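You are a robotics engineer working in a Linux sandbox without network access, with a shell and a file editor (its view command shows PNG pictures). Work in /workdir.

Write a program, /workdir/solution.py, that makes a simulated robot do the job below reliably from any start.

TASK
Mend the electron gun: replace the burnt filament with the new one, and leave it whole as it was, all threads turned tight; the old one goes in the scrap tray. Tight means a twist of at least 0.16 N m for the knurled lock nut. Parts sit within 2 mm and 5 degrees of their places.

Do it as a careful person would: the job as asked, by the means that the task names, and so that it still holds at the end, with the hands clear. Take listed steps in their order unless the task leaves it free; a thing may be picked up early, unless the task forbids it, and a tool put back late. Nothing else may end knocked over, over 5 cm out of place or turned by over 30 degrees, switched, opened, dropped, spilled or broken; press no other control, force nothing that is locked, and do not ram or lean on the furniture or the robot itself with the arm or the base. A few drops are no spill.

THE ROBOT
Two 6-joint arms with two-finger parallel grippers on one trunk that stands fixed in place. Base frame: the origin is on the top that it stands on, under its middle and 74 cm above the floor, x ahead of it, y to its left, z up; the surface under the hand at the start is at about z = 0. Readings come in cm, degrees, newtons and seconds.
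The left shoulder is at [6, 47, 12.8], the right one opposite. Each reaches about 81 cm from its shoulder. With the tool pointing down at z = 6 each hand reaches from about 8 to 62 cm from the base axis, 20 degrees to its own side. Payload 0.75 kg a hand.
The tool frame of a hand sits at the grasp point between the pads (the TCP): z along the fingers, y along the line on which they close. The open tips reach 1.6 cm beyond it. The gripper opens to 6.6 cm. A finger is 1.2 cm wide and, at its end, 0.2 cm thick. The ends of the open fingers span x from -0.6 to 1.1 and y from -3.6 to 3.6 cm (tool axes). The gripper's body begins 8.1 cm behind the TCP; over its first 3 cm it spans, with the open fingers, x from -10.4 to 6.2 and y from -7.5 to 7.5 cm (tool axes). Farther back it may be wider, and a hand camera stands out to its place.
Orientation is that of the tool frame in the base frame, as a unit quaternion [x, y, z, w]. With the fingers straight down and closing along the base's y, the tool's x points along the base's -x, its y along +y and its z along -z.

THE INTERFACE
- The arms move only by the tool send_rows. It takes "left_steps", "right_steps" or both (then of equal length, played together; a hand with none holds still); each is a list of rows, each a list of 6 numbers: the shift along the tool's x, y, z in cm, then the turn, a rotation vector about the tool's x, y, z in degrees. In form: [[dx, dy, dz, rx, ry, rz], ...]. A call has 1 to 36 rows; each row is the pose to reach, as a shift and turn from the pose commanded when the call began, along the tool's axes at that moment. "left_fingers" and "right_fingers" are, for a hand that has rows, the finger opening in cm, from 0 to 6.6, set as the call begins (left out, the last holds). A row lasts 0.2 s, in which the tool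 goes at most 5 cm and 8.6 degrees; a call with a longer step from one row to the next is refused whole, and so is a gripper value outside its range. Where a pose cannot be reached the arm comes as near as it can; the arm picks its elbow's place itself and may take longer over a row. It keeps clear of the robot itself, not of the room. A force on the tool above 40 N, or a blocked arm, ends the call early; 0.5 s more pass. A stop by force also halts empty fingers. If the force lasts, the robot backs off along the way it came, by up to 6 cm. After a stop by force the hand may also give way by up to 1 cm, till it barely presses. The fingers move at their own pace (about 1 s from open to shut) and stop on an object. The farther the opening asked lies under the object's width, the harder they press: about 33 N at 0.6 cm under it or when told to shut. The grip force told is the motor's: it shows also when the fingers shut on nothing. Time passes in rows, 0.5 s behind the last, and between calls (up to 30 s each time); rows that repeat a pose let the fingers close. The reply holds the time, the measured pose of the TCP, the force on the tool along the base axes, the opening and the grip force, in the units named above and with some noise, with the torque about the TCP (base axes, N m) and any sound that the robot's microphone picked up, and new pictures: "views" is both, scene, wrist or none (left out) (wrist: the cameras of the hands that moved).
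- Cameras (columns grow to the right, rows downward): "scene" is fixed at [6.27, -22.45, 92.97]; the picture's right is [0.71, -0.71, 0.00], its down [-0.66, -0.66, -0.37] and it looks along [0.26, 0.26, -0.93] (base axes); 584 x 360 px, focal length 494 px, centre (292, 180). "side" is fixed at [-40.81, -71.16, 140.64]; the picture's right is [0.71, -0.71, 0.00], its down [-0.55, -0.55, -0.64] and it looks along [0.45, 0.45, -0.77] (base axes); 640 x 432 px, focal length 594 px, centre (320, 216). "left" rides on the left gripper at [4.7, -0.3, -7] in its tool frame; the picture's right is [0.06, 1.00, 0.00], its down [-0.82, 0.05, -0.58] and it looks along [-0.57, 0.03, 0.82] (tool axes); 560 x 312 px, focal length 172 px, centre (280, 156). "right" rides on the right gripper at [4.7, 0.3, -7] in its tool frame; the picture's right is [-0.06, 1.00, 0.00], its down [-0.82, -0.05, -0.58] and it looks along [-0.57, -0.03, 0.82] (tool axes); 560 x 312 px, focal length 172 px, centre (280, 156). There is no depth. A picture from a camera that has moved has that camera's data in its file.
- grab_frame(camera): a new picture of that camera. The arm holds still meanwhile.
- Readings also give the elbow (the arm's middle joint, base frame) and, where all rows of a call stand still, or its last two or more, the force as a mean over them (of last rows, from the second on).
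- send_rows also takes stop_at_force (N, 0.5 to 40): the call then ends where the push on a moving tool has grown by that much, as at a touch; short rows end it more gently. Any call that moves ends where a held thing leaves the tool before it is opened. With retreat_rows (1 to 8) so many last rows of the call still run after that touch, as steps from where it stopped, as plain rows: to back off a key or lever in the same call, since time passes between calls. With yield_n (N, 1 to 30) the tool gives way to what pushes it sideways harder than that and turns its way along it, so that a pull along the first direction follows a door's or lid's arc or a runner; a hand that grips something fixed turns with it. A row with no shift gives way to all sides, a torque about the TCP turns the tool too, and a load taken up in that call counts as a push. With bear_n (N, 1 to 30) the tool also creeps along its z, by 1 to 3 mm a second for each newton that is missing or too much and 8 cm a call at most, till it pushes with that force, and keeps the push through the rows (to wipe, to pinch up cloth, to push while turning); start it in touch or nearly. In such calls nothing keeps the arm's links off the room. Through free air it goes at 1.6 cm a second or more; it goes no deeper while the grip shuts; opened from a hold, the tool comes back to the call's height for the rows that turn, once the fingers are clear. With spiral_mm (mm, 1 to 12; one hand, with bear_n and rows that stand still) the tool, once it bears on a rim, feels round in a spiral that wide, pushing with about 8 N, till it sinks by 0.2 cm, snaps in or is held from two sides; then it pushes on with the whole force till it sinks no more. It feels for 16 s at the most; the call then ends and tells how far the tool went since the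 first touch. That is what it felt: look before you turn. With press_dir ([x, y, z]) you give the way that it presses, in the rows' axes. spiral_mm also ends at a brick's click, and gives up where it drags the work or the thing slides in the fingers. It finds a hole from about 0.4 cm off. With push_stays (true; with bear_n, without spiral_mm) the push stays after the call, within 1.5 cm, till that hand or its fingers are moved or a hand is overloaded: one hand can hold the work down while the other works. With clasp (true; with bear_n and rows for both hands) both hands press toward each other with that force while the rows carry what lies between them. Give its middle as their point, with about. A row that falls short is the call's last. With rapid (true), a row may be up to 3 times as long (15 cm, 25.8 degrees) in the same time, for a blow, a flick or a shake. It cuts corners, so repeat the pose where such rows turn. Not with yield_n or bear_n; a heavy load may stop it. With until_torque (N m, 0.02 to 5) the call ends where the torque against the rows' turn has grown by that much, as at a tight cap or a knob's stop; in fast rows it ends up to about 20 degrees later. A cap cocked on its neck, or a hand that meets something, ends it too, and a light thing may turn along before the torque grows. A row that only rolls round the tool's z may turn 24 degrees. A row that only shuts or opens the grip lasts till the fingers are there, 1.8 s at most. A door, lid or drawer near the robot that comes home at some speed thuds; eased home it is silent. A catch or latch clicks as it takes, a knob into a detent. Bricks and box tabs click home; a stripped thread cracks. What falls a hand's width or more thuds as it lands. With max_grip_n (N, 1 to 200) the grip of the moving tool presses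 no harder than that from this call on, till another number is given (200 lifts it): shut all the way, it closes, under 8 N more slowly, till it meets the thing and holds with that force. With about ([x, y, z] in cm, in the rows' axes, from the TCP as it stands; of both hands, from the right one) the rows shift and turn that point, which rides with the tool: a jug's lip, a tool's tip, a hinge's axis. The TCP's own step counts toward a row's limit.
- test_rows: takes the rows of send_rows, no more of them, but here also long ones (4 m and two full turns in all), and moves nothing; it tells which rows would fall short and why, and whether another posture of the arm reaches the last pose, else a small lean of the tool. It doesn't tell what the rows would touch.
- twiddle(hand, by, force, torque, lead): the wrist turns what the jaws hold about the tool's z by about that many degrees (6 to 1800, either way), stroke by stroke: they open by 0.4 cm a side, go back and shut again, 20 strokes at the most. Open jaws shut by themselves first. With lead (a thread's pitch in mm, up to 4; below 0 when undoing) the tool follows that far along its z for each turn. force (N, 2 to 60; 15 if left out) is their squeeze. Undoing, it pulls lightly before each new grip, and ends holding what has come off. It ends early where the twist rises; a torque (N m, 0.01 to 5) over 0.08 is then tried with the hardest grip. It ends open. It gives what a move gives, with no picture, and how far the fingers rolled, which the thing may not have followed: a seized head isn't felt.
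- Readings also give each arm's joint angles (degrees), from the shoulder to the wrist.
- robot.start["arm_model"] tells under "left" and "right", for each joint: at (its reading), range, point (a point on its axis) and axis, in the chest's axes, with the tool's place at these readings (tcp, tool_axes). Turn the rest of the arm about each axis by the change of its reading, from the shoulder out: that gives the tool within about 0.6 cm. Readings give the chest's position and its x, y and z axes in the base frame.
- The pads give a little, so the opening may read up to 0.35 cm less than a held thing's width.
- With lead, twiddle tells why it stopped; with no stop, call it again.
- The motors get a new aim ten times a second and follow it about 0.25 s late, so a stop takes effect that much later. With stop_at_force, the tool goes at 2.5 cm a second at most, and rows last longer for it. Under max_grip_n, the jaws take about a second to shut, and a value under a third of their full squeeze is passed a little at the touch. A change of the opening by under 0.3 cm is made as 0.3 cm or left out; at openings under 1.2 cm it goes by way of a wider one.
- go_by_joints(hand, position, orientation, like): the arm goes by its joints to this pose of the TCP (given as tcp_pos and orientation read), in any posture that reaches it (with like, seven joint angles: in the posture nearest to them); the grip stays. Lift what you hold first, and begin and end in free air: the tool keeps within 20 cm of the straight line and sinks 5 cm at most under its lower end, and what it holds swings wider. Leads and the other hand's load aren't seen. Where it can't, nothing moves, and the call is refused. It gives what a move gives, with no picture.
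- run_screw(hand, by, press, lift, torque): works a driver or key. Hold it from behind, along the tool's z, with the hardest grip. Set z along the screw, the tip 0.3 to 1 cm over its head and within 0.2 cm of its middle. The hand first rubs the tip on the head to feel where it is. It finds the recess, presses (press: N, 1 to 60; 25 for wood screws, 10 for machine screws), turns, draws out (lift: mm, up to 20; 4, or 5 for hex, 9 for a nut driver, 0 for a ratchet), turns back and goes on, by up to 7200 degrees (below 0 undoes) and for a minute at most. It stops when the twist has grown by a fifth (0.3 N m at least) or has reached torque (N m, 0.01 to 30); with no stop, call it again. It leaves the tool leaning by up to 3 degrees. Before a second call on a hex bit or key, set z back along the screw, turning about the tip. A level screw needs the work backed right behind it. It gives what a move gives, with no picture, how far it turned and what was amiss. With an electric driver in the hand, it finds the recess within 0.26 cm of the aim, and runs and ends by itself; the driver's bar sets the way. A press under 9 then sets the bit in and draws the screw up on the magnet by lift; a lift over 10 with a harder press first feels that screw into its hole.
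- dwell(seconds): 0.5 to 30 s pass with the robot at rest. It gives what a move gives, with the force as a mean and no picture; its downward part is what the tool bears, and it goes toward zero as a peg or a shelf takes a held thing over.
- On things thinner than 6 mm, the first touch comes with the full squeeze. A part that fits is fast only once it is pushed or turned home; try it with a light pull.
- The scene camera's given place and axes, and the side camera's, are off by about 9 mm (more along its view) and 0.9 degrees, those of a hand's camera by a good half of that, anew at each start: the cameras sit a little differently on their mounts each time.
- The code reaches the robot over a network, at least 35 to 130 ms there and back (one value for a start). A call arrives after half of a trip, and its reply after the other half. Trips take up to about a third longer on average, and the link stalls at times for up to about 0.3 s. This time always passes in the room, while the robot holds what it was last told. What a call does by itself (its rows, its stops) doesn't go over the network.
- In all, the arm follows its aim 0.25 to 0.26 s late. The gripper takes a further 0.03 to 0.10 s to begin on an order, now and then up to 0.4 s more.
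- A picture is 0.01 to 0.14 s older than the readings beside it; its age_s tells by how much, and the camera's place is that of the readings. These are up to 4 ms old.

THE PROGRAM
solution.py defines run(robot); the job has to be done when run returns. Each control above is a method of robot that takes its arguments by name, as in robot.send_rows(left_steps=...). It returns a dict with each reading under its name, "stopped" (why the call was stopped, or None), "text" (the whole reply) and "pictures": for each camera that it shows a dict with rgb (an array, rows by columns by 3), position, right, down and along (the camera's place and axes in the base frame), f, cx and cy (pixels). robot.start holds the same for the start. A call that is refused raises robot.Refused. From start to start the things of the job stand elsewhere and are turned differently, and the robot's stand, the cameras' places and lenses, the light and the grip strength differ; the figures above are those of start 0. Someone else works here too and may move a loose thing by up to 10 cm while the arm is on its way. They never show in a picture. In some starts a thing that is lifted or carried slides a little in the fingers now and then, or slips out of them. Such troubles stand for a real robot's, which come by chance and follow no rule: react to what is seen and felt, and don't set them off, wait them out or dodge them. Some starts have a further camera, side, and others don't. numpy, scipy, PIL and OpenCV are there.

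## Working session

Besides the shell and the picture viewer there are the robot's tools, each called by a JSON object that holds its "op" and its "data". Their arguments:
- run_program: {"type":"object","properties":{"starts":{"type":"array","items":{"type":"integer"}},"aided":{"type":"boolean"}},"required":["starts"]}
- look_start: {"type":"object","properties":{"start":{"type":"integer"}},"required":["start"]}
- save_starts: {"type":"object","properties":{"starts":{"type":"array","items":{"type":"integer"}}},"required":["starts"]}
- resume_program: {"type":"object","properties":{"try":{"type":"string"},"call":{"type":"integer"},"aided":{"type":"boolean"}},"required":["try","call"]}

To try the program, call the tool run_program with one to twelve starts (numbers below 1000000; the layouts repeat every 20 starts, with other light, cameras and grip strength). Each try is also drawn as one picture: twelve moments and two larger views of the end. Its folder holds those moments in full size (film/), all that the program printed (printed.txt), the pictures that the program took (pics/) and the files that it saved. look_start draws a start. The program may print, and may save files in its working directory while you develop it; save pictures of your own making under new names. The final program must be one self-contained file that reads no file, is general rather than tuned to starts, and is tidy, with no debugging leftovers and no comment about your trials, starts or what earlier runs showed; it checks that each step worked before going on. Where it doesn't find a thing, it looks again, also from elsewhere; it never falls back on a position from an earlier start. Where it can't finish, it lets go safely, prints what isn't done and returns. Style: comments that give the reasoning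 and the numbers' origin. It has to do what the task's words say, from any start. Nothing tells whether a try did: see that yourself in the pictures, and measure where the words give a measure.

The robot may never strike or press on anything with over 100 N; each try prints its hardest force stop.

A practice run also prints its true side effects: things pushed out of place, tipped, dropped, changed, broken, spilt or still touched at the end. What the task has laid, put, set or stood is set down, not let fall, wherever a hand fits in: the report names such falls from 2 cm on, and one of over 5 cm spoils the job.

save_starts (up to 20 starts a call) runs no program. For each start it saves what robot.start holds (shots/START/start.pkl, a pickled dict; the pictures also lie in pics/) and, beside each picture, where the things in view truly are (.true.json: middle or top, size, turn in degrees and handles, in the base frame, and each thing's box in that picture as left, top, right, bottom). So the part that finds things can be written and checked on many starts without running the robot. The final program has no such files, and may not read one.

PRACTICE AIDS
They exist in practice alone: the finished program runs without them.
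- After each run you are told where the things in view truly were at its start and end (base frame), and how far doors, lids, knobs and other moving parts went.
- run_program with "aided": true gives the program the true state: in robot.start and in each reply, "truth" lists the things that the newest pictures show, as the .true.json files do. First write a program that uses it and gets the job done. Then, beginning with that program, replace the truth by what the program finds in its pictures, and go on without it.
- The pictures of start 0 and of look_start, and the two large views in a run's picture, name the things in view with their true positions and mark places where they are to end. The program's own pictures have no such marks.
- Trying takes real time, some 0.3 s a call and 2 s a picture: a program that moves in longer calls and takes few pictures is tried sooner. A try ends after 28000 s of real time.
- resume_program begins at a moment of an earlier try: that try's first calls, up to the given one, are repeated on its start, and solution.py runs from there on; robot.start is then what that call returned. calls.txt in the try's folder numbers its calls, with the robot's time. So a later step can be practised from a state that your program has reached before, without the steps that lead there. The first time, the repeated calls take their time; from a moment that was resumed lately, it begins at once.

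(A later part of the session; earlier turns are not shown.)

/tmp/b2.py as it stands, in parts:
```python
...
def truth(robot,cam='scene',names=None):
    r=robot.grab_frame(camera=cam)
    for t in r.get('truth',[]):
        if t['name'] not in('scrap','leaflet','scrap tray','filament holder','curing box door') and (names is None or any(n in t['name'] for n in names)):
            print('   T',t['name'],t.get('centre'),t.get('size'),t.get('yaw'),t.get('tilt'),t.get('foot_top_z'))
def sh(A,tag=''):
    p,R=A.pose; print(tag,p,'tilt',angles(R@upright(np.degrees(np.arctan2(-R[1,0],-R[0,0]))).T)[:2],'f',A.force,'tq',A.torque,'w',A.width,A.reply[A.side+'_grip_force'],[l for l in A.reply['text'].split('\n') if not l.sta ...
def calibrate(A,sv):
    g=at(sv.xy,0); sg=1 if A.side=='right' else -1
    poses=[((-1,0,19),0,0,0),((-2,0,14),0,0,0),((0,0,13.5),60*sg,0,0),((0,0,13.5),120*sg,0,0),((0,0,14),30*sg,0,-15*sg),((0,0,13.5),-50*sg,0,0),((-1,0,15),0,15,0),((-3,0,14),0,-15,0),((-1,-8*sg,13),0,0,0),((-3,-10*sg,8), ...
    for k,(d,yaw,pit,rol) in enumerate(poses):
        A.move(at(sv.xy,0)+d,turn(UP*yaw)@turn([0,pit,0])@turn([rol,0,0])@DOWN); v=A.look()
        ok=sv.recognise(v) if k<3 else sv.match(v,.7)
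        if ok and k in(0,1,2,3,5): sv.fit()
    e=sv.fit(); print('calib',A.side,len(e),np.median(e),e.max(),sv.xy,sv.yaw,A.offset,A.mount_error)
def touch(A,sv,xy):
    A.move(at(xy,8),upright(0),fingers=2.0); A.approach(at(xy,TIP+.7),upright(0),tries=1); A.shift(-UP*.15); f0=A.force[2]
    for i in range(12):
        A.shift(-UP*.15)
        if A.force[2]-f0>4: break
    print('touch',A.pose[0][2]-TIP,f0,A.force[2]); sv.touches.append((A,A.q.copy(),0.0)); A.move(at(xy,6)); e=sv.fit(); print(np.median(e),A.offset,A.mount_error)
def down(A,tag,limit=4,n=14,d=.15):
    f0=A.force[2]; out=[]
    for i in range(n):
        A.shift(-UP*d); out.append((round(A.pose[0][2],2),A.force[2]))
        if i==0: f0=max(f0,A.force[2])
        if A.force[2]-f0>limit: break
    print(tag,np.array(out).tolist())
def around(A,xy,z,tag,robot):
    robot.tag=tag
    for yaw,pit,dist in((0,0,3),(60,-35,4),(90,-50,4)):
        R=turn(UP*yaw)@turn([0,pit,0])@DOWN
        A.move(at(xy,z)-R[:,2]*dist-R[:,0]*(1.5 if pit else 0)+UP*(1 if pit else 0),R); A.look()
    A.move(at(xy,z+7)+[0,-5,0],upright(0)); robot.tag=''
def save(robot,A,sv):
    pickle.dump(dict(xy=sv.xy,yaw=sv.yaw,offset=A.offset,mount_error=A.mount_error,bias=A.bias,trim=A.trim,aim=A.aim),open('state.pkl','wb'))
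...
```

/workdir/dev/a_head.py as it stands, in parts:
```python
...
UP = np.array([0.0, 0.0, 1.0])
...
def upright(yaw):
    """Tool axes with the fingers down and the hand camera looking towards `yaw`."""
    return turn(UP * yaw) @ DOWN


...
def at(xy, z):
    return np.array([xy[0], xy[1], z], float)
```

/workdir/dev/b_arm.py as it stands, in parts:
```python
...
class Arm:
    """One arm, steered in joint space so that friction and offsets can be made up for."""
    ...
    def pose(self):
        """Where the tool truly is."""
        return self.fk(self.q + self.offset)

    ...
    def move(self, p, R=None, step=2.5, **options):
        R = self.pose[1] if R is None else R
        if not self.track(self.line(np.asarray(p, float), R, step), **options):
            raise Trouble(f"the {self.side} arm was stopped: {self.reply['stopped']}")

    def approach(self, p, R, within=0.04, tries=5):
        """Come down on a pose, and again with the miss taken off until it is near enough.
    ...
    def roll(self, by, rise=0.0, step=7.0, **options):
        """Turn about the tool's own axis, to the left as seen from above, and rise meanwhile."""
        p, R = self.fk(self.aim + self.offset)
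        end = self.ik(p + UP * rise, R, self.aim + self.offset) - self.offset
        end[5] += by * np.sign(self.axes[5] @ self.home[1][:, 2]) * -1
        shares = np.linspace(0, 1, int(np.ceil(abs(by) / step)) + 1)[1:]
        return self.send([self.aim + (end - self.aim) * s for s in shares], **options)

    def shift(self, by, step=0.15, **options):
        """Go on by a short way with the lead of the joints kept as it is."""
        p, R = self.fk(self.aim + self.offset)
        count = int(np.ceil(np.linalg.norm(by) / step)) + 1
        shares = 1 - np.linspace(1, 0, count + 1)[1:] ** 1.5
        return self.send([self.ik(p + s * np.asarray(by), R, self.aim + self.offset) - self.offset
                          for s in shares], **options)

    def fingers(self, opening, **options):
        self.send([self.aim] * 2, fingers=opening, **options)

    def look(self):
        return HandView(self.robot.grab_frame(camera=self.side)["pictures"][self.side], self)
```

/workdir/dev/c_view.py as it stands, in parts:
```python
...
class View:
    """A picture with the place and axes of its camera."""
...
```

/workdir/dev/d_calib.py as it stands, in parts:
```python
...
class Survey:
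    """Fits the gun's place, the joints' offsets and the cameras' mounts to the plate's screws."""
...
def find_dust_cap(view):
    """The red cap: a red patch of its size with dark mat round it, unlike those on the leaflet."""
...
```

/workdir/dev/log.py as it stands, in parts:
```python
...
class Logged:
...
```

```bash
cd /workdir && cat dev/c_view.py dev/d_calib.py
```

```text
# ------------------------------------------------------------------ pictures

def camera_axes(picture):
    return Rotation.from_matrix(np.array([picture[k] for k in ("right", "down", "along")]).T).as_matrix()


class View:
    """A picture with the place and axes of its camera."""

    def __init__(self, picture):
        self.rgb = np.asarray(picture["rgb"])[..., :3]
        self.f = picture["f"]
        self.centre = np.array([picture["cx"], picture["cy"]]) - 0.5    # pixels count from their middles
        self.place, self.axes = np.array(picture["position"], float), camera_axes(picture)

    def project(self, points):
        local = (np.asarray(points) - self.place) @ self.axes
        return local[..., :2] / np.maximum(local[..., 2:], 1e-3) * self.f + self.centre

    def ray(self, pixels):
        flat = (np.asarray(pixels, float) - self.centre) / self.f
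        return unit(np.concatenate([flat, np.ones(flat.shape[:-1] + (1,))], -1) @ self.axes.T)

    def on_level(self, pixels, z):
        """Where the pixels' rays meet the height z."""
        rays = self.ray(pixels)
        return self.place + rays * (z - self.place[2]) / np.minimum(rays[..., 2:], -1e-3)

    def scale(self, point):
        """Pixels to the centimetre at a point."""
        return self.f / ((np.asarray(point) - self.place) @ self.axes[:, 2])

    def inside(self, pixels, margin=0):
        height, width = self.rgb.shape[:2]
        return ((pixels >= margin) & (pixels <= np.array([width, height]) - 1 - margin)).all(-1)

    def sample(self, pixels, image=None):
        image = self.rgb.astype(np.float32) if image is None else image
        where = np.asarray(pixels, np.float32).reshape(-1, 2)
        planes = [ndimage.map_coordinates(plane, where.T[::-1], order=1, mode="nearest")
                  for plane in np.atleast_3d(image).transpose(2, 0, 1)]
        return np.stack(planes, -1).reshape(np.shape(pixels)[:-1] + image.shape[2:])


class HandView(View):
    """A hand camera's picture; its place follows the arm's calibration."""

    def __init__(self, picture, arm):
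        super().__init__(picture)
        self.arm = arm
        R = self.axes @ arm.mount[1].T
        self.q = arm.ik(self.place - R @ arm.mount[0], R, arm.q)
        self.width = arm.width
        self.update()

    def update(self):
        arm = self.arm
        self.tcp, self.tool = arm.fk(self.q + arm.offset)
        self.place = self.tcp + self.tool @ (arm.mount[0] + arm.mount_error[:3])
        self.axes = self.tool @ turn(arm.mount_error[3:]) @ arm.mount[1]


def patches(mask, least=4):
    """The pixels (column, row) of each connected patch of a mask."""
    labels, _ = ndimage.label(mask)
    for k, box in enumerate(ndimage.find_objects(labels)):
        rows, columns = np.nonzero(labels[box] == k + 1)
        if len(rows) >= least:
            yield np.c_[columns + box[1].start, rows + box[0].start]


def colour_mask(rgb, name):
    r, g, b = rgb.astype(np.float32).transpose(2, 0, 1)
    if name == "red":
        return (r > 60) & (r > 1.55 * g) & (r > 1.5 * b) & (g < 1.35 * b + 10)
    if name == "yellow":
        return (r > 70) & (g > 0.6 * r) & (g < 1.15 * r) & (b < 0.55 * g)
    return (b > 70) & (b > 1.45 * r) & (b > 1.15 * g)


def bright_spots(view):
    """Middles and areas of the small bright patches that have an even, dark ground all round."""
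    grey = view.rgb.min(2).astype(np.float32)
    ground = cv2.morphologyEx(cv2.GaussianBlur(grey, (0, 0), 1), cv2.MORPH_OPEN, np.ones((27, 27)))
    found = []
    for pixels in patches(grey > 1.35 * ground + 30, 10):
        low, high = pixels.min(0) - 4, pixels.max(0) + 5
        if len(pixels) > 600 or not view.inside(np.array([low, high])).all():
            continue
        window = grey[low[1]:high[1], low[0]:high[0]]
        core = np.zeros(window.shape, bool)
        core[tuple((pixels - low).T[::-1])] = True
        near = ndimage.binary_dilation(core, iterations=2)
        ring = window[ndimage.binary_dilation(near) & ~near]
        dark, bright = np.median(ring), np.median(window[core])
        if np.abs(np.percentile(ring, [4, 96]) - dark).max() > 0.3 * (bright - dark):
            continue
        share = np.clip((window - dark) / (bright - dark) / 0.6 - 0.2, 0, 1) * near
        found.append([*(low + ndimage.center_of_mass(share)[::-1]), share.sum()])
    return np.array(found).reshape(-1, 3)


# ------------------------------------------------------------------ the gun as a calibration target

SCREWS = np.array([[-3.8, -5.2], [-3.8, 5.2], [3.8, 5.2], [3.8, -5.2]])   # on the gun's plate
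SCREW_Z, SCREW_RADIUS = 1.2, 0.48
CAP_TOP, CAP_RADIUS = 10.3, 2.35


class Survey:
    """Fits the gun's place, the joints' offsets and the cameras' mounts to the plate's screws."""

    # Spread of the unknowns: six joint offsets (degrees), the mount's shift (cm) and turn.
    SPREAD = np.array([2.0] * 6 + [0.4] * 3 + [0.5] * 3)

    def __init__(self, xy):
        self.xy, self.yaw = np.array(xy[:2], float), 0.0
        self.sights = []        # (view, which screws, their pixels)
        self.touches = []       # (arm, joint readings, height of the fingertips)

    def screws(self):
        return at(self.xy, 0) + np.c_[SCREWS, [SCREW_Z] * 4] @ turn(UP * self.yaw).T

    def candidates(self, view):
        """The bright spots that are as large as a screw's head, and where they lie."""
        spots = bright_spots(view)
        points = view.on_level(spots[:, :2], SCREW_Z)
        slant = np.abs(view.ray(spots[:, :2])[:, 2]) / (view.ray(spots[:, :2]) @ view.axes[:, 2])
        size = np.sqrt(spots[:, 2] / np.pi / slant) / view.scale(points) / SCREW_RADIUS
        good = (size > 0.75) & (size < 1.45) & (np.linalg.norm(points[:, :2] - self.xy, axis=1) < 13)
        return spots[good, :2], points[good, :2]

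    def recognise(self, view):
        """Match the screws in a picture whose camera may still be 2 cm and 6 degrees off."""
        pixels, points = self.candidates(view)
        first, best = not self.sights, None
        for count in (4, 3):
            for spots in itertools.permutations(range(len(points)), count):
                for which in itertools.combinations(range(4), count):
                    seen, model = points[list(spots)] @ [1, 1j], SCREWS[list(which)] @ [1, 1j]
                    a, b = seen - seen.mean(), model - model.mean()
                    spin = np.vdot(b, a) / np.vdot(b, b)
                    middle = seen.mean() - spin * model.mean()
                    yaw = np.angle(spin, deg=True)
                    # The plate looks the same after half a turn: keep to one of the two.
                    if abs(wrap(yaw - self.yaw)) > (90 if first else 15) or not 0.8 < abs(spin) < 1.25:
                        continue
                    off, miss = abs(middle - self.xy @ [1, 1j]), np.abs(a - spin * b).max()
                    cost = miss + 0.05 * off + 0.3 * (4 - count)
                    if miss < 0.55 and off < 4.5 and (best is None or cost < best[0]):
                        best = cost, np.array(which), pixels[list(spots)], middle, yaw
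        if best is None:
            return False
        if first:
            self.xy, self.yaw = np.array([best[3].real, best[3].imag]), best[4]
        self.sights.append((view, best[1], best[2]))
        return True

    def match(self, view, gate):
        """Take the screws that lie within `gate` cm of where they are expected."""
        pixels, points = self.candidates(view)
        if len(points) == 0:
            return False
        apart = np.linalg.norm(self.screws()[:, None, :2] - points, axis=2)
        which = np.flatnonzero(apart.min(1) < gate)
        if len(which):
            self.sights.append((view, which, pixels[apart.argmin(1)[which]]))
        return len(which) > 0

    def fit(self):
        """Solve for all unknowns; returns each screw sighting's miss in pixels."""
        arms = list(dict.fromkeys(view.arm for view, _, _ in self.sights))

        def misses(x):
            self.xy, self.yaw = x[:2].copy(), x[2]
            for arm, own in zip(arms, x[3:].reshape(-1, 12)):
                arm.offset, arm.mount_error = own[:6].copy(), own[6:].copy()
            screws, out = self.screws(), []
            for view, which, pixels in self.sights:
                view.update()
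                out.append((view.project(screws[which]) - pixels).ravel() / 0.2)
            for arm, q, z in self.touches:
                p, R = arm.fk(q + arm.offset)
                out.append([(p[2] + TIP * R[2, 2] - z) / 0.02])
            return np.concatenate(out + [(x[3:].reshape(-1, 12) / self.SPREAD).ravel()])

        x = np.concatenate([self.xy, [self.yaw]] + [np.r_[a.offset, a.mount_error] for a in arms])
        x = least_squares(misses, x, loss="soft_l1", f_scale=2.0, max_nfev=25, ftol=1e-4).x
        count = sum(len(which) for _, which, _ in self.sights)
        return 0.2 * np.linalg.norm(misses(x)[:2 * count].reshape(-1, 2), axis=1)


def find_dust_cap(view):
    """The red cap: a red patch of its size with dark mat round it, unlike those on the leaflet."""
    grey, best = view.rgb.min(2).astype(np.float32), None
    for pixels in patches(ndimage.binary_opening(colour_mask(view.rgb, "red")), 25):
        point = view.on_level(pixels.mean(0), CAP_TOP - 0.6)
        radius = np.sqrt(len(pixels) / np.pi) / view.scale(point)
        if not 1.7 < radius < 3.3 or np.linalg.norm(point[:2]) > 60:
            continue
        around = np.linspace(0, 2 * np.pi, 48, endpoint=False)
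        ring = view.project(at(point, 0) + 9.5 * np.c_[np.cos(around), np.sin(around), 0 * around])
        paper = np.mean(view.sample(ring, grey)) / view.rgb[pixels[:, 1], pixels[:, 0], 0].mean()
        if best is None or paper < best[0]:
            best = paper, point[:2]
    return None if best is None else best[1]
```

```bash
cd /workdir && cat dev/log.py dev/x_dev.py dev/build.sh dev/replay.py dev/mont.py dev/tags.py; cat /tmp/body.py
```

```text
import pickle, time as _time
class Logged:
    def __init__(s, robot):
        s._r=robot; s.start=robot.start; s.Refused=robot.Refused; s.f=open('log.pkl','wb'); s.n=0; s.tag=''
        pickle.dump(('start',{},robot.start,''),s.f); s.f.flush()
    def __getattr__(s,name):
        fn=getattr(s._r,name)
        def call(**kw):
            rep=fn(**kw); s.n+=1
            pickle.dump((name,kw,rep,s.tag),s.f); s.f.flush()
            return rep
        return call
def load_log(path):
    out=[]
    with open(path,'rb') as f:
        while True:
            try: out.append(pickle.load(f))
            except EOFError: return out
np.set_printoptions(suppress=True,linewidth=200,precision=2)
def truth(robot,cam='scene',names=None):
    r=robot.grab_frame(camera=cam)
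    for t in r.get('truth',[]):
        if t['name'] not in('scrap','leaflet','scrap tray','filament holder','curing box door') and (names is None or any(n in t['name'] for n in names)):
            print('   T',t['name'],t.get('centre'),t.get('size'),t.get('yaw'),t.get('tilt'),t.get('foot_top_z'))
def sh(A,tag=''):
    p,R=A.pose; print(tag,p,'tilt',angles(R@upright(np.degrees(np.arctan2(-R[1,0],-R[0,0]))).T)[:2],'f',A.force,'tq',A.torque,'w',A.width,A.reply[A.side+'_grip_force'],[l for l in A.reply['text'].split('\n') if not l.startswith(('left_','right_','chest','t:','left joints','right joints'))])
def calibrate(A,sv):
    g=at(sv.xy,0); sg=1 if A.side=='right' else -1
    poses=[((-1,0,19),0,0,0),((-2,0,14),0,0,0),((0,0,13.5),60*sg,0,0),((0,0,13.5),120*sg,0,0),((0,0,14),30*sg,0,-15*sg),((0,0,13.5),-50*sg,0,0),((-1,0,15),0,15,0),((-3,0,14),0,-15,0),((-1,-8*sg,13),0,0,0),((-3,-10*sg,8),0,0,0),((-3,-10*sg,15),0,0,0)]
    for k,(d,yaw,pit,rol) in enumerate(poses):
        A.move(at(sv.xy,0)+d,turn(UP*yaw)@turn([0,pit,0])@turn([rol,0,0])@DOWN); v=A.look()
        ok=sv.recognise(v) if k<3 else sv.match(v,.7)
        if ok and k in(0,1,2,3,5): sv.fit()
    e=sv.fit(); print('calib',A.side,len(e),np.median(e),e.max(),sv.xy,sv.yaw,A.offset,A.mount_error)
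def touch(A,sv,xy):
    A.move(at(xy,8),upright(0),fingers=2.0); A.approach(at(xy,TIP+.7),upright(0),tries=1); A.shift(-UP*.15); f0=A.force[2]
    for i in range(12):
        A.shift(-UP*.15)
        if A.force[2]-f0>4: break
    print('touch',A.pose[0][2]-TIP,f0,A.force[2]); sv.touches.append((A,A.q.copy(),0.0)); A.move(at(xy,6)); e=sv.fit(); print(np.median(e),A.offset,A.mount_error)
def down(A,tag,limit=4,n=14,d=.15):
    f0=A.force[2]; out=[]
    for i in range(n):
        A.shift(-UP*d); out.append((round(A.pose[0][2],2),A.force[2]))
        if i==0: f0=max(f0,A.force[2])
        if A.force[2]-f0>limit: break
    print(tag,np.array(out).tolist())
def around(A,xy,z,tag,robot):
    robot.tag=tag
    for yaw,pit,dist in((0,0,3),(60,-35,4),(90,-50,4)):
        R=turn(UP*yaw)@turn([0,pit,0])@DOWN
        A.move(at(xy,z)-R[:,2]*dist-R[:,0]*(1.5 if pit else 0)+UP*(1 if pit else 0),R); A.look()
    A.move(at(xy,z+7)+[0,-5,0],upright(0)); robot.tag=''
def save(robot,A,sv):
    pickle.dump(dict(xy=sv.xy,yaw=sv.yaw,offset=A.offset,mount_error=A.mount_error,bias=A.bias,trim=A.trim,aim=A.aim),open('state.pkl','wb'))
#!/bin/bash
# usage: build.sh body.py  (dev build with logging)
cd /workdir; cat dev/[a-k]_*.py dev/log.py $1 > solution.py
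import sys,glob,types; sys.path.insert(0,'/workdir/dev')
from log import *
def load_solution(extra=''):
    m=types.ModuleType('sol'); src=''.join(open(f).read() for f in sorted(glob.glob('/workdir/dev/[a-k]_*.py')))
    exec(compile(src+extra,'sol','exec'),m.__dict__); m.np.set_printoptions(suppress=True,linewidth=200,precision=2); return m
class Fake:
    def __init__(s,start): s.start=start
import sys,glob
from PIL import Image, ImageDraw
def mont(files,out,cols=3,scale=1,crop=None,rot=0,labels=None):
    ims=[]
    for k,f in enumerate(files):
        i=Image.open(f).convert('RGB') if isinstance(f,str) else Image.fromarray(f)
        if crop: i=i.crop(crop)
        if rot: i=i.rotate(rot,expand=True)
        if scale!=1: i=i.resize((int(i.width*scale),int(i.height*scale)),Image.BICUBIC)
        ImageDraw.Draw(i).text((2,2),labels[k] if labels else (f.split('/')[-1] if isinstance(f,str) else str(k)),fill=(0,255,0))
        ims.append(i)
    w=max(i.width for i in ims);h=max(i.height for i in ims)
    W=Image.new('RGB',(w*min(cols,len(ims)),h*((len(ims)+cols-1)//cols)))
    for j,i in enumerate(ims): W.paste(i,((j%cols)*w,(j//cols)*h))
    W.save(out)
import sys;sys.path.insert(0,'/workdir/dev');from mont import *; from log import *
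def tagged(run,pat):
    import re
    return [(t,rep['pictures'][kw['camera']]['rgb']) for n,kw,rep,t in load_log(f'/workdir/runs/{run}/log.pkl') if n=='grab_frame' and re.search(pat,t)]
if __name__=='__main__':
    T=tagged(sys.argv[1],sys.argv[2]); crop=eval(sys.argv[3]) if len(sys.argv)>3 else (180,20,380,240)
    mont([x[1] for x in T],'/tmp/m.png',int(sys.argv[4]) if len(sys.argv)>4 else 4,float(sys.argv[5]) if len(sys.argv)>5 else 2,crop,labels=[x[0] for x in T])
def park(A,robot,s,z,name):
    R=upright(0); robot.tag='held '+name; A.look(); truth(robot,'right',[name]); robot.tag=''
    A.move(at(s,15),R); A.approach(at(s,z+.6),R,tries=1); down(A,'set'); A.fingers(6.6); A.move(at(s,9),R); robot.tag='parked '+name; A.look(); robot.tag=''; A.move(at(s,16),R)
def run(robot):
    robot=Logged(robot)
    A=Arm(robot,'right'); L=Arm(robot,'left')
    L.move([22,38,25],upright(0))
    sv=Survey(find_dust_cap(View(robot.start['pictures']['scene'])))
    calibrate(A,sv); g=sv.xy; R=upright(0)
    touch(A,sv,g+[-3,-15]); g=sv.xy+[.05,.05]
    A.move(at(g+[-3,-15],15),fingers=6.6); A.move(at(g,14),R); print(A.approach(at(g,10.1),R))
    A.fingers(0); A.move(at(g,15),R,step=.7)
    park(A,robot,g+[-10,-14],1.9,'dust')
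    A.move(at(g,14),R); print(A.approach(at(g,8.3),R)); A.fingers(0)
    for k in range(8):
        A.roll(1,step=1); print(A.torque[2],A.q[5].round(1),end='; ')
    for k in range(9):
        A.roll(150,rise=.08); sh(A,'turned'); z=A.pose[0][2]; truth(robot,'right',['nut'])
        A.shift(UP*.5); A.shift(UP*.4); print('pull',A.pose[0][2]-z,A.force)
        if A.pose[0][2]-z>.25: break
        A.shift(-UP*.7); A.fingers(6.4); A.roll(-150); A.approach(at(g,z),R,tries=2); A.fingers(0)
    A.roll(-150,rise=.4); A.move(at(g,14),R,step=.6); truth(robot,'right',['nut','grid'])
    park(A,robot,g+[-2,-14],1.9,'nut')
    around(A,g+[0,0],8,'nonut',robot)
    A.move(at(g,14),R); print(A.approach(at(g,9.7),R)); A.fingers(0); sh(A,'grid'); A.move(at(g,14),R,step=.5)
    park(A,robot,g+[6,-14],2.5,'grid')
    around(A,g,7,'nogrid',robot); truth(robot)
    save(robot,A,sv)
```

```bash
cd /workdir; cat dev/a_head.py dev/b_arm.py
```

```text
import itertools

import cv2
import numpy as np
from scipy import ndimage
from scipy.optimize import least_squares
from scipy.spatial.transform import Rotation

UP = np.array([0.0, 0.0, 1.0])
DOWN = np.diag([-1.0, 1.0, -1.0])   # tool axes with the fingers down, closing along y
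TIP = 1.6                           # the fingertips reach this far beyond the TCP


class Trouble(Exception):
    """A step did not work."""


def turn(rotvec):
    """Rotation matrix of a rotation vector in degrees."""
    return cv2.Rodrigues(np.radians(np.asarray(rotvec, float)))[0]


def angles(matrix):
    """Rotation vector, in degrees, of a rotation matrix."""
    return Rotation.from_matrix(matrix).as_rotvec(degrees=True)


def upright(yaw):
    """Tool axes with the fingers down and the hand camera looking towards `yaw`."""
    return turn(UP * yaw) @ DOWN


def unit(v):
    return v / np.linalg.norm(v, axis=-1, keepdims=True)


def wrap(angle, period=360.0):
    return (angle + period / 2) % period - period / 2


def at(xy, z):
    return np.array([xy[0], xy[1], z], float)


# ------------------------------------------------------------------ the arms

class Arm:
    """One arm, steered in joint space so that friction and offsets can be made up for."""

    JOINTS = [0, 1, 3, 4, 5, 6]     # the third of the seven readings is a dummy
    # A joint trails its aim by this many degrees while it slides (friction over stiffness).
    SLACK = np.array([0.22, 0.55, 0.45, 0.15, 0.12, 0.25])
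    # The joints' travel in an approach: well over their slack, and nearly straight down.
    STROKE = np.array([0.8, 1.2, 1.4, 0.8, -2.6, 1.2])

    def __init__(self, robot, side):
        self.robot, self.side = robot, side
        model = robot.start["arm_model"][side]
        chest = at((0, 0), robot.start["chest position"][2])
        self.zero = np.array(model["at"])[self.JOINTS]
        self.limits = np.array(model["range"])[self.JOINTS]
        self.axes = unit(np.array(model["axis"])[self.JOINTS])
        self.points = np.array(model["point"])[self.JOINTS] + chest
        self.home = np.array(model["tcp"]) + chest, Rotation.from_matrix(np.array(model["tool_axes"]).T).as_matrix()
        self.offset = np.zeros(6)               # true joint angle minus its reading
        self.take(robot.start)
        self.aim = self.q.copy()                # the commanded pose, as joint angles
        self.bias = np.zeros(6)                 # aim minus angle at which a joint feels no pull
        self.trim = np.zeros(6)                 # what the last approaches fell short by
        self.opening = self.width
        picture = robot.start["pictures"][side]
        p, R = self.home
        self.mount = R.T @ (picture["position"] - p), R.T @ camera_axes(picture)
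        self.mount_error = np.zeros(6)          # the camera's shift and turn, in tool axes

    def fk(self, q, jacobian=False):
        R, t, lines = np.eye(3), np.zeros(3), []
        for axis, point, angle in zip(self.axes, self.points, q - self.zero):
            lines.append((R @ axis, R @ point + t))
            step = turn(axis * angle)
            t = t + R @ (point - step @ point)
            R = R @ step
        p = R @ self.home[0] + t
        if not jacobian:
            return p, R @ self.home[1]
        axes, points = np.array(lines).transpose(1, 0, 2)
        return p, R @ self.home[1], np.vstack([np.radians(np.cross(axes, p - points)).T, axes.T])

    def ik(self, p, R, q):
        """Joint angles near q that give the pose, or None."""
        q = np.array(q, float)
        for _ in range(40):
            here, axes, J = self.fk(q, True)
            miss = np.r_[p - here, angles(R @ axes.T)]
            if np.abs(miss).max() < 1e-3:
                return q
            step = np.linalg.solve(J.T @ J + 1e-6 * np.eye(6), J.T @ miss)
            q += step / max(1.0, np.abs(step).max() / 15)
        return None

    def take(self, reply):
        """Keep a reply's readings. The TCP is told more finely than the joints, so it sets q."""
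        self.reply = reply
        q = np.array(reply[self.side + "_joint angles"])[self.JOINTS]
        p, R, J = self.fk(q, True)
        self.q = q + np.linalg.solve(J[:3].T @ J[:3] + 0.1 * np.eye(6),
                                     J[:3].T @ (np.array(reply[self.side + "_tcp_pos"]) - p))
        self.force = np.array(reply.get(self.side + "_mean force", reply[self.side + "_force"]))
        self.torque = np.array(reply[self.side + "_ft_torque"])
        self.width = reply[self.side + "_width"]

    @property
    def pose(self):
        """Where the tool truly is."""
        return self.fk(self.q + self.offset)

    def solve(self, p, R, seed=None):
        """Joint readings at which the tool truly has this pose, or None if out of reach."""
        q = self.ik(p, R, (self.q if seed is None else seed) + self.offset)
        if q is None:
            return None
        q = q - self.offset
        q[5] = wrap(q[5])
        # Below 22 degrees the elbow is nearly stretched and the rows start to fall short.
        if q[2] < 22 or (q < self.limits[:, 0] + 3).any() or (q > self.limits[:, 1] - 3).any():
            return None
        return q

    def send(self, aims, fingers=None, **options):
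        """Play commanded joint angles as rows. False if the robot ended the call early."""
        for first in range(0, len(aims), 36):
            p0, R0 = self.fk(self.aim)
            batch = aims[first:first + 36]
            rows = [np.r_[R0.T @ (p - p0), angles(R0.T @ R)].tolist() for p, R in map(self.fk, batch)]
            call = {self.side + "_steps": rows, **options}
            if fingers is not None and first == 0:
                call[self.side + "_fingers"] = self.opening = float(fingers)
            self.take(self.robot.send_rows(**call))
            if self.reply["stopped"] or "out of reach" in self.reply["text"]:
                self.aim = self.q.copy()
                self.bias = np.zeros(6)
                return False
            self.aim = np.array(batch[-1])
        return True

    def track(self, path, **options):
        """Lead the joints along a path: each aim runs ahead by the slack of the way it moves."""
        start, lead, aims = self.q, self.aim - self.q, []
        way = np.zeros(6)
        for k, q in enumerate(path):
            ahead = path[min(k + 2, len(path) - 1)] - (path[k - 1] if k else start)
            way = np.where(np.abs(ahead) > 0.05, np.sign(ahead), way)
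            new = self.bias + way * self.SLACK
            if k == 0 and np.abs(new - lead).max() > 0.5:
                aims.append(start + lead + 0.8 * (new - lead))      # take up the slack first
            aims.append(q + new)
        done = self.send(aims + aims[-1:], **options)
        if done:
            slid = np.abs(path[-1] - path[max(0, len(path) - 5)]) > 0.4
            self.bias += slid * 0.5 * np.clip(path[-1] - self.q, -0.5, 0.5)
        return done

    def line(self, p, R, step=2.5):
        """Joint path of a straight move that eases out, which makes its end repeatable."""
        goal, (p0, R0) = self.solve(p, R), self.pose
        if goal is None:
            raise Trouble(f"the {self.side} arm cannot reach {np.round(p, 1)}")
        # The roll is counted on the last joint, so that it goes the way that has room.
        roll = goal[5] - self.q[5]
        unrolled = self.fk(np.r_[goal[:5], self.q[5]] + self.offset)[1]
        swing = angles(unrolled @ R0.T)
        length = max(np.linalg.norm(p - p0) / step, (np.linalg.norm(swing) + abs(roll)) / 7)
        speeds = [0.5] + [1.0] * int(np.ceil(length - 2)) + [0.75, 0.5, 0.25, 0.08]
        path, q = [], self.q
        for share in np.cumsum(speeds) / np.sum(speeds):
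            q = self.ik(p0 + share * (p - p0), turn(swing * share) @ R0, q + self.offset)
            if q is None or q[2] < 16:
                raise Trouble(f"the {self.side} arm cannot go straight to {np.round(p, 1)}")
            q = q - self.offset
            path.append(q + [0, 0, 0, 0, 0, share * roll])
        return path

    def move(self, p, R=None, step=2.5, **options):
        R = self.pose[1] if R is None else R
        if not self.track(self.line(np.asarray(p, float), R, step), **options):
            raise Trouble(f"the {self.side} arm was stopped: {self.reply['stopped']}")

    def approach(self, p, R, within=0.04, tries=5):
        """Come down on a pose, and again with the miss taken off until it is near enough.

        Small steps make the joints stick and slip by a millimetre, but the same eased stroke,
        in which every joint slides, ends alike to 0.3 mm. It starts about 2 cm higher.
        """
        goal = self.solve(p, R)
        if goal is None:
            raise Trouble(f"the {self.side} arm cannot reach {np.round(p, 1)}")
        slack = self.SLACK * np.sign(self.STROKE)
        for attempt in range(tries):
            back = self.line(*self.fk(goal - self.STROKE + self.offset))
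            aims = [q + self.bias - slack * min(1, (k + 1) / 2) for k, q in enumerate(back)]
            aims += [goal - self.STROKE * s ** 2 + self.bias + slack + self.trim
                     for s in np.r_[np.linspace(1, 0, 10), 0]]
            if not self.send(aims):
                raise Trouble(f"the {self.side} arm was stopped: {self.reply['stopped']}")
            self.trim += (0.8 if attempt == 0 else 0.6) * np.clip(goal - self.q, -0.7, 0.7)
            miss = p - self.pose[0]
            if np.linalg.norm(miss[:2]) < within and abs(miss[2]) < 3 * within:
                break
        return miss

    def roll(self, by, rise=0.0, step=7.0, **options):
        """Turn about the tool's own axis, to the left as seen from above, and rise meanwhile."""
        p, R = self.fk(self.aim + self.offset)
        end = self.ik(p + UP * rise, R, self.aim + self.offset) - self.offset
        end[5] += by * np.sign(self.axes[5] @ self.home[1][:, 2]) * -1
        shares = np.linspace(0, 1, int(np.ceil(abs(by) / step)) + 1)[1:]
        return self.send([self.aim + (end - self.aim) * s for s in shares], **options)

    def shift(self, by, step=0.15, **options):
        """Go on by a short way with the lead of the joints kept as it is."""
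        p, R = self.fk(self.aim + self.offset)
        count = int(np.ceil(np.linalg.norm(by) / step)) + 1
        shares = 1 - np.linspace(1, 0, count + 1)[1:] ** 1.5
        return self.send([self.ik(p + s * np.asarray(by), R, self.aim + self.offset) - self.offset
                          for s in shares], **options)

    def fingers(self, opening, **options):
        self.send([self.aim] * 2, fingers=opening, **options)

    def look(self):
        return HandView(self.robot.grab_frame(camera=self.side)["pictures"][self.side], self)
```

```bash
cd /workdir && cat runs/009_start0/printed.txt | cut -c1-260 | head -60; ls runs/009_start0 runs/009_start0/pics | head -30; grep -n . runs/009_start0/calls.txt | sed -n '55,85p' | cut -c1-160
```

```text
calib right 33 0.12154728176038686 0.4827149271898102 [22.93 -0.64] -0.3060811462257162 [ 0.    0.12 -0.18 -0.74  0.69  1.02] [ 0.1  -0.13  0.3   0.07  0.21  0.08]
touch 0.0789499616613738 3.2 9.0
0.1067469359910654 [ 0.    0.22 -0.21 -0.77  0.81  1.01] [ 0.1  -0.18  0.24 -0.06  0.21  0.09]
[ 0.01  0.01 -0.08]
   T dust cap [23.1, -0.4, 13.9] [4.7, 4.7, 2.1] -90.0 0 [12.9, 15.0]
set [[2.33, 2.9], [2.22, 3.7], [1.99, 2.5], [1.92, 5.9], [1.91, 9.5]]
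[ 0.02 -0.11  0.  ]
-0.3 68.7; -0.38 67.9; -0.41 66.6; -0.36 66.1; -0.38 65.0; -0.42 63.9; -0.38 62.8; -0.38 61.6; turned [23.09 -0.69  8.29] tilt [0.21 0.18] f [-0.1 -4.3  1.8] tq [-0.33  0.07 -0.12] w 5.33 32.9 []
   T knurled lock nut [23.0, -0.5, 7.3] [5.4, 5.4, 1.8] 67.0 0 [6.4, 8.2]
pull 0.024471214315340717 [-1.5 -5.9 -9.7]
turned [23.02 -0.69  8.3 ] tilt [0.19 0.22] f [-0.3 -2.3  1.6] tq [-0.15 -0.06 -0.11] w 5.26 32.5 []
   T knurled lock nut [23.0, -0.5, 7.4] [5.4, 5.4, 1.8] -143.0 0 [6.5, 8.3]
pull 0.0 [-0.5 -3.9 -9.1]
turned [23.14 -0.76  8.33] tilt [ 0.26 -0.  ] f [1.5 0.2 2.2] tq [-0.59  0.07 -0.05] w 5.23 32.6 []
   T knurled lock nut [23.0, -0.5, 7.4] [5.4, 5.4, 1.8] 8.0 0 [6.5, 8.3]
pull 0.017858796861279558 [ 0.  -5.8 -9.7]
turned [23.2  -0.79  8.07] tilt [-0.21  0.14] f [2.6 2.1 2.5] tq [-0.43 -0.01 -0.03] w 5.23 33.2 []
   T knurled lock nut [23.0, -0.5, 7.5] [5.4, 5.4, 1.8] 158.0 0 [6.6, 8.4]
pull 0.01678621713012518 [-0.5 -3.9 -9.5]
turned [23.03 -0.69  8.03] tilt [0.19 0.43] f [2.  5.7 5.4] tq [-0.5   0.16 -0.13] w 5.26 32.6 []
   T knurled lock nut [23.0, -0.5, 7.5] [5.4, 5.4, 1.8] -53.0 0 [6.6, 8.4]
pull 0.008849046034747232 [-0.7 -0.7 -9.1]
turned [23.04 -0.69  7.96] tilt [0.25 0.1 ] f [1.9 3.7 5.2] tq [-0.45  0.13 -0.1 ] w 5.26 32.6 []
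   T knurled lock nut [23.0, -0.5, 7.6] [5.4, 5.4, 1.8] 97.0 0 [6.7, 8.5]
pull 0.011057096996481164 [-0.1 -1.4 -8.4]
turned [23.12 -0.74  7.85] tilt [-0.2  -0.16] f [-0.2 -3.3  3.9] tq [ 0.19 -0.27 -0.05] w 5.23 33.1 []
   T knurled lock nut [23.0, -0.5, 7.6] [5.4, 5.4, 1.8] -113.0 0 [6.7, 8.5]
pull 0.015169793827034539 [ -0.2  -4.9 -10.8]
turned [23.02 -0.67  7.81] tilt [0.18 0.31] f [-0.8 -2.   1.1] tq [-0.37  0.01 -0.11] w 5.26 33.1 []
   T knurled lock nut [23.0, -0.5, 7.6] [5.4, 5.4, 1.8] 37.0 0 [6.7, 8.5]
pull 0.013745024978238263 [ 0.8 -2.4 -9.3]
turned [23.13 -0.73  7.8 ] tilt [-0.17 -0.18] f [-2.  -7.4  1.7] tq [ 0.31 -0.16 -0.09] w 5.26 33.2 []
   T knurled lock nut [23.0, -0.5, 7.7] [5.4, 5.4, 1.8] -174.0 0 [6.8, 8.6]
pull 0.0134916292756877 [ 0.1 -5.2 -8.9]
Traceback (most recent call last):
  File "solution.py", line 517, in run
    A.roll(-150,rise=.4); A.move(at(g,14),R,step=.6); truth(robot,'right',['nut','grid'])
                          ~~~~~~^^^^^^^^^^^^^^^^^^^^
  File "solution.py", line 186, in move
    raise Trouble(f"the {self.side} arm was stopped: {self.reply['stopped']}")
<run_path>.Trouble: the right arm was stopped: stopped in row 17 (right hand): the held thing left the tool; the commanded pose is now the measured one
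runs/009_start0:
calls.txt
film
film.png
log.pkl
pics
printed.txt
solution.py

runs/009_start0/pics:
000_left.json
000_left.png
000_right.json
000_right.png
000_scene.json
000_scene.png
000_side.json
000_side.png
004_right.json
004_right.png
006_right.json
006_right.png
009_right.json
009_right.png
011_right.json
011_right.png
014_right.json
014_right.png
016_right.json
016_right.png
55:55 103.8 s send_rows
56:56 107.5 s send_rows
57:57 111.3 s send_rows
58:58 115.1 s send_rows
59:59 118.9 s send_rows
60:60 120.2 s send_rows
61:61 121.0 s send_rows
62:62 121.8 s send_rows
63:63 122.6 s send_rows
64:64 123.3 s send_rows
65:65 124.1 s send_rows
66:66 124.9 s send_rows
67:67 125.6 s send_rows
68:68 126.4 s send_rows
69:69 131.4 s send_rows
70:70 131.4 s grab_frame
71:71 133.0 s send_rows
72:72 134.4 s send_rows
73:73 136.1 s send_rows
74:74 137.7 s send_rows
75:75 142.7 s send_rows
76:76 146.4 s send_rows
77:77 148.1 s send_rows
78:78 153.3 s send_rows
79:79 153.4 s grab_frame
80:80 154.9 s send_rows
81:81 156.3 s send_rows
82:82 158.1 s send_rows
83:83 159.7 s send_rows
84:84 164.7 s send_rows
85:85 168.5 s send_rows
```

View /workdir/start0/pics/000_scene.png

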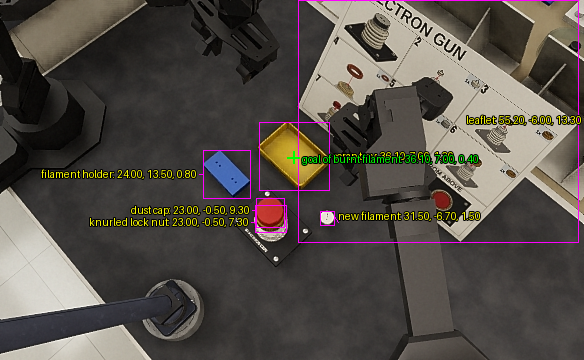

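```bash
cd /workdir && python3 -c "
import pickle
s=pickle.load(open('shots/0/start.pkl','rb'))
print(s['arm_model']['right']['range']); print(s.keys())
"
cat > /tmp/body.py <<'EOF'
def park(A,robot,s,z,name):
    R=upright(0); robot.tag='held '+name; A.look(); truth(robot,'right',[name]); robot.tag=''
    A.move(at(s,15),R); A.approach(at(s,z+.6),R,tries=1); down(A,'set'); A.fingers(6.6); A.move(at(s,9),R); robot.tag='parked '+name; A.look(); truth(robot,'right',[name]); robot.tag=''; A.move(at(s,16),R)
def run(robot):
    import os; print(os.getcwd(), os.path.exists('/workdir/runs/009_start0/log.pkl'))
    robot=Logged(robot)
    A=Arm(robot,'right'); L=Arm(robot,'left')
    L.move([22,38,25],upright(0))
    sv=Survey(find_dust_cap(View(robot.start['pictures']['scene'])))
    calibrate(A,sv); g=sv.xy; R=upright(0)
    touch(A,sv,g+[-3,-15]); g=sv.xy+[.05,.05]
    A.move(at(g+[-3,-15],15),fingers=6.6); A.move(at(g,14),R); print(A.approach(at(g,10.1),R))
    A.fingers(0); A.move(at(g,15),R,step=.7)
    park(A,robot,g+[-10,-14],1.9,'dust')
    A.move(at(g,14),R); print(A.approach(at(g,8.3),R)); A.fingers(0)
    for k in range(20):
        A.roll(180,rise=.05,step=12); z=A.pose[0][2]
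        if k>=6:
            A.shift(UP*.8); print('pull',k,round(A.pose[0][2]-z,2),A.force); truth(robot,'right',['nut'])
            if A.pose[0][2]-z>.2: break
            A.shift(-UP*.6)
        A.fingers(6.4); A.roll(-180,step=20); A.approach(at(g,8.3+.05*(k+1)),R,tries=1); A.fingers(0)
    else: return
    A.shift(UP*1); A.roll(-180,rise=.4); A.move(at(g,14),R,step=.6); truth(robot,'right',['nut','grid'])
    park(A,robot,g+[-2,-14],1.9,'nut')
    around(A,g+[0,0],8,'nonut',robot)
    A.move(at(g,14),R); print(A.approach(at(g,9.7),R)); A.fingers(0); sh(A,'grid'); A.move(at(g,14),R,step=.5)
    park(A,robot,g+[6,-14],2.5,'grid')
    around(A,g,7,'nogrid',robot); truth(robot)
    save(robot,A,sv)
EOF
cat dev/x_dev.py /tmp/body.py > /tmp/b2.py; dev/build.sh /tmp/b2.py
```

```text
[[-175.0, 175.0], [-104.0, 70.0], [0.0, 0.0], [2.0, 178.0], [-175.0, 175.0], [-105.0, 126.0], [-175.0, 175.0]]
dict_keys(['stopped', 'text', 't', 'left_tcp_pos', 'left_orientation', 'left_force', 'left_ft_torque', 'left_width', 'left_grip_force', 'left_joint angles', 'left_elbow', 'right_tcp_pos', 'right_orientation', 'right_force', 'right_ft_torque', 'right_width', 'right_grip_force', 'right_joint angles', 'right_elbow', 'chest position', 'chest axes', 'pictures', 'arm_model'])
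```

{"op": "run_program", "data": {"starts": [0], "aided": true}}

```text
start 0: the program ran to its end; ended at 457 s after 215 calls; force stops 0; side effects: none; picture: runs/010_start0/film.png
truly, at the start (base frame, cm): new filament middle [31.5, -6.7, 1.5], turned -143.0 degrees; dust cap middle [23.0, -0.5, 9.3], turned -90.0 degrees; knurled lock nut middle [23.0, -0.5, 7.3], turned -90.0 degrees; scrap top [36.1, 7.0, 0.4], turned -90.0 degrees; leaflet middle [55.2, -6.0, 13.3], turned -88.0 degrees; filament holder middle [24.0, 13.5, 0.8], turned -91.0 degrees; scrap tray middle [36.1, 7.0, 1.3], turned -90.0 degrees
truly, at the end (base frame, cm): new filament middle [31.5, -6.7, 1.5], turned -143.0 degrees; centring collar middle [23.0, -0.6, 8.0], turned 119.0 degrees; copper spacer middle [22.9, -0.6, 8.7], turned 118.0 degrees; grid cap middle [28.9, -14.4, 1.2], turned 89.0 degrees; dust cap middle [13.3, -14.4, 1.1], turned -96.0 degrees; knurled lock nut middle [21.1, -14.5, 0.9], turned -104.0 degrees; burnt filament middle [23.0, -0.5, 7.9], turned -92.0 degrees; scrap top [36.1, 7.0, 0.4], turned -90.0 degrees; scrap tray middle [36.1, 7.0, 1.3], turned -90.0 degrees; filament holder middle [24.0, 13.5, 0.8], turned -91.0 degrees; leaflet middle [55.2, -6.0, 13.3], turned -88.0 degrees; curing box door middle [45.7, 73.9, 25.2], turned to 0.0 degrees (shut 0.0, open 110.0); curing box middle [35.1, 77.0, 24.5], turned 90.0 degrees
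truly, parts that move: curing box door turns from 0 (shut) to 110 (open) degrees: 0 at the start, 0 to 0 on the way, 0 at the end
 0.07 -0.21  0.22 -0.16  0.27  0.09]
[0.07 0.07 0.11]
   T dust cap [23.0, -0.5, 13.8] [4.7, 4.7, 2.1] -95.0 0 [12.8, 14.9]
set [[2.48, 3.4], [2.34, 2.7], [2.13, 2.7], [2.0, 2.6], [1.9, 5.7], [1.9, 11.2]]
   T dust cap [13.3, -14.4, 1.1] [4.7, 4.7, 2.1] -96.0 0 [0.0, 2.1]
[-0.02 -0.04 -0.13]
pull 6 0.01 [-0.2 -2.2 -7.2]
   T knurled lock nut [23.0, -0.5, 7.7] [5.4, 5.4, 1.8] 82.0 0 [6.8, 8.6]
pull 7 0.01 [-1.  -5.5 -7.9]
   T knurled lock nut [23.0, -0.5, 7.7] [5.4, 5.4, 1.8] -100.0 0 [6.8, 8.6]
pull 8 0.15 [ 0.7 -0.5 -3.8]
   T knurled lock nut [23.0, -0.5, 7.9] [5.4, 5.4, 1.8] 80.0 1 [6.9, 8.8]
pull 9 0.18 [ 0.7 -4.3 -4.7]
   T knurled lock nut [22.9, -0.6, 7.9] [5.4, 5.4, 1.8] -101.0 0 [7.0, 8.8]
pull 10 0.15 [-0.4 -2.8 -4.3]
   T knurled lock nut [23.0, -0.5, 7.9] [5.4, 5.4, 1.8] 79.0 0 [7.0, 8.8]
pull 11 0.19 [-0.7 -3.2 -3.6]
   T knurled lock nut [23.0, -0.5, 7.9] [5.4, 5.4, 1.8] -102.0 0 [7.0, 8.8]
pull 12 0.02 [ 2.2  1.5 -4.9]
   T knurled lock nut [23.0, -0.5, 7.7] [5.4, 5.4, 1.8] 77.0 0 [6.8, 8.7]
pull 13 0.19 [-0.5  0.7 -2.3]
   T knurled lock nut [23.0, -0.5, 7.9] [5.4, 5.4, 1.8] -104.0 0 [7.0, 8.8]
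pull 14 0.21 [ 0.7  0.9 -2.1]
   T knurled lock nut [22.9, -0.6, 7.9] [5.4, 5.4, 1.8] 76.0 0 [7.0, 8.8]
   T grid cap [22.9, -0.7, 8.5] [4.4, 4.4, 2.5] 89.0 0 [7.2, 9.7]
   T knurled lock nut [23.0, -0.6, 12.1] [5.4, 5.4, 1.8] -103.0 1 [11.2, 13.1]
   T knurled lock nut [23.0, -0.6, 12.1] [5.4, 5.4, 1.8] -103.0 1 [11.2, 13.1]
set [[2.5, 2.0], [2.3, 3.2], [2.21, 4.5], [2.21, 8.3]]
   T knurled lock nut [21.1, -14.5, 0.9] [5.4, 5.4, 1.8] -104.0 0 [0.0, 1.8]
[0.01 0.03 0.02]
grid [22.95 -0.71  9.66] tilt [0.03 0.21] f [0.65 0.1  3.54] tq [-0.01 -0.06  0.06] w 3.94 32.8 []
   T grid cap [23.0, -0.6, 12.4] [4.4, 4.4, 2.5] 89.0 1 [11.2, 13.7]
set [[3.07, 2.6], [2.91, 1.8], [2.75, 2.5], [2.58, 2.4], [2.4, 2.5], [2.39, 7.2]]
   T grid cap [28.9, -14.4, 1.2] [4.4, 4.4, 2.5] 89.0 0 [0.0, 2.5]
   T new filament [31.5, -6.7, 1.5] [2.6, 2.6, 3.0] -143.0 0 [0.0, 3.0]
   T centring collar [23.0, -0.6, 8.0] [3.4, 3.4, 1.5] 119.0 0 [7.2, 8.7]
   T copper spacer [22.9, -0.6, 8.7] [3.4, 3.4, 0.6] 118.0 0 [8.4, 9.0]
   T grid cap [28.9, -14.4, 1.2] [4.4, 4.4, 2.5] 89.0 0 [0.0, 2.5]
   T dust cap [13.3, -14.4, 1.1] [4.7, 4.7, 2.1] -96.0 0 [0.0, 2.1]
   T knurled lock nut [21.1, -14.5, 0.9] [5.4, 5.4, 1.8] -104.0 0 [0.0, 1.8]
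   T burnt filament [23.0, -0.5, 7.9] [2.6, 2.6, 3.0] -92.0 0 [6.4, 9.4]
   T curing box [35.1, 77.0, 24.5] [24.0, 20.2, 17.0] 90.0 0 [16.0, 33.0]
```

```bash
cd /workdir && head -3 runs/010_start0/printed.txt | cut -c1-200; python3 dev/tags.py 010_start0 'nonut|nogrid' '(190,50,370,230)' 3 3
```

```text
/workdir/runs/010_start0 True
calib right 34 0.11932798018969157 0.5248621994330834 [22.95 -0.72] -0.3140134421799082 [-0.    0.22 -0.23 -0.82  0.83  1.02] [ 0.07 -0.19  0.25 -0.09  0.26  0.09]
touch 0.039832140279114636 2.3 6.6
```

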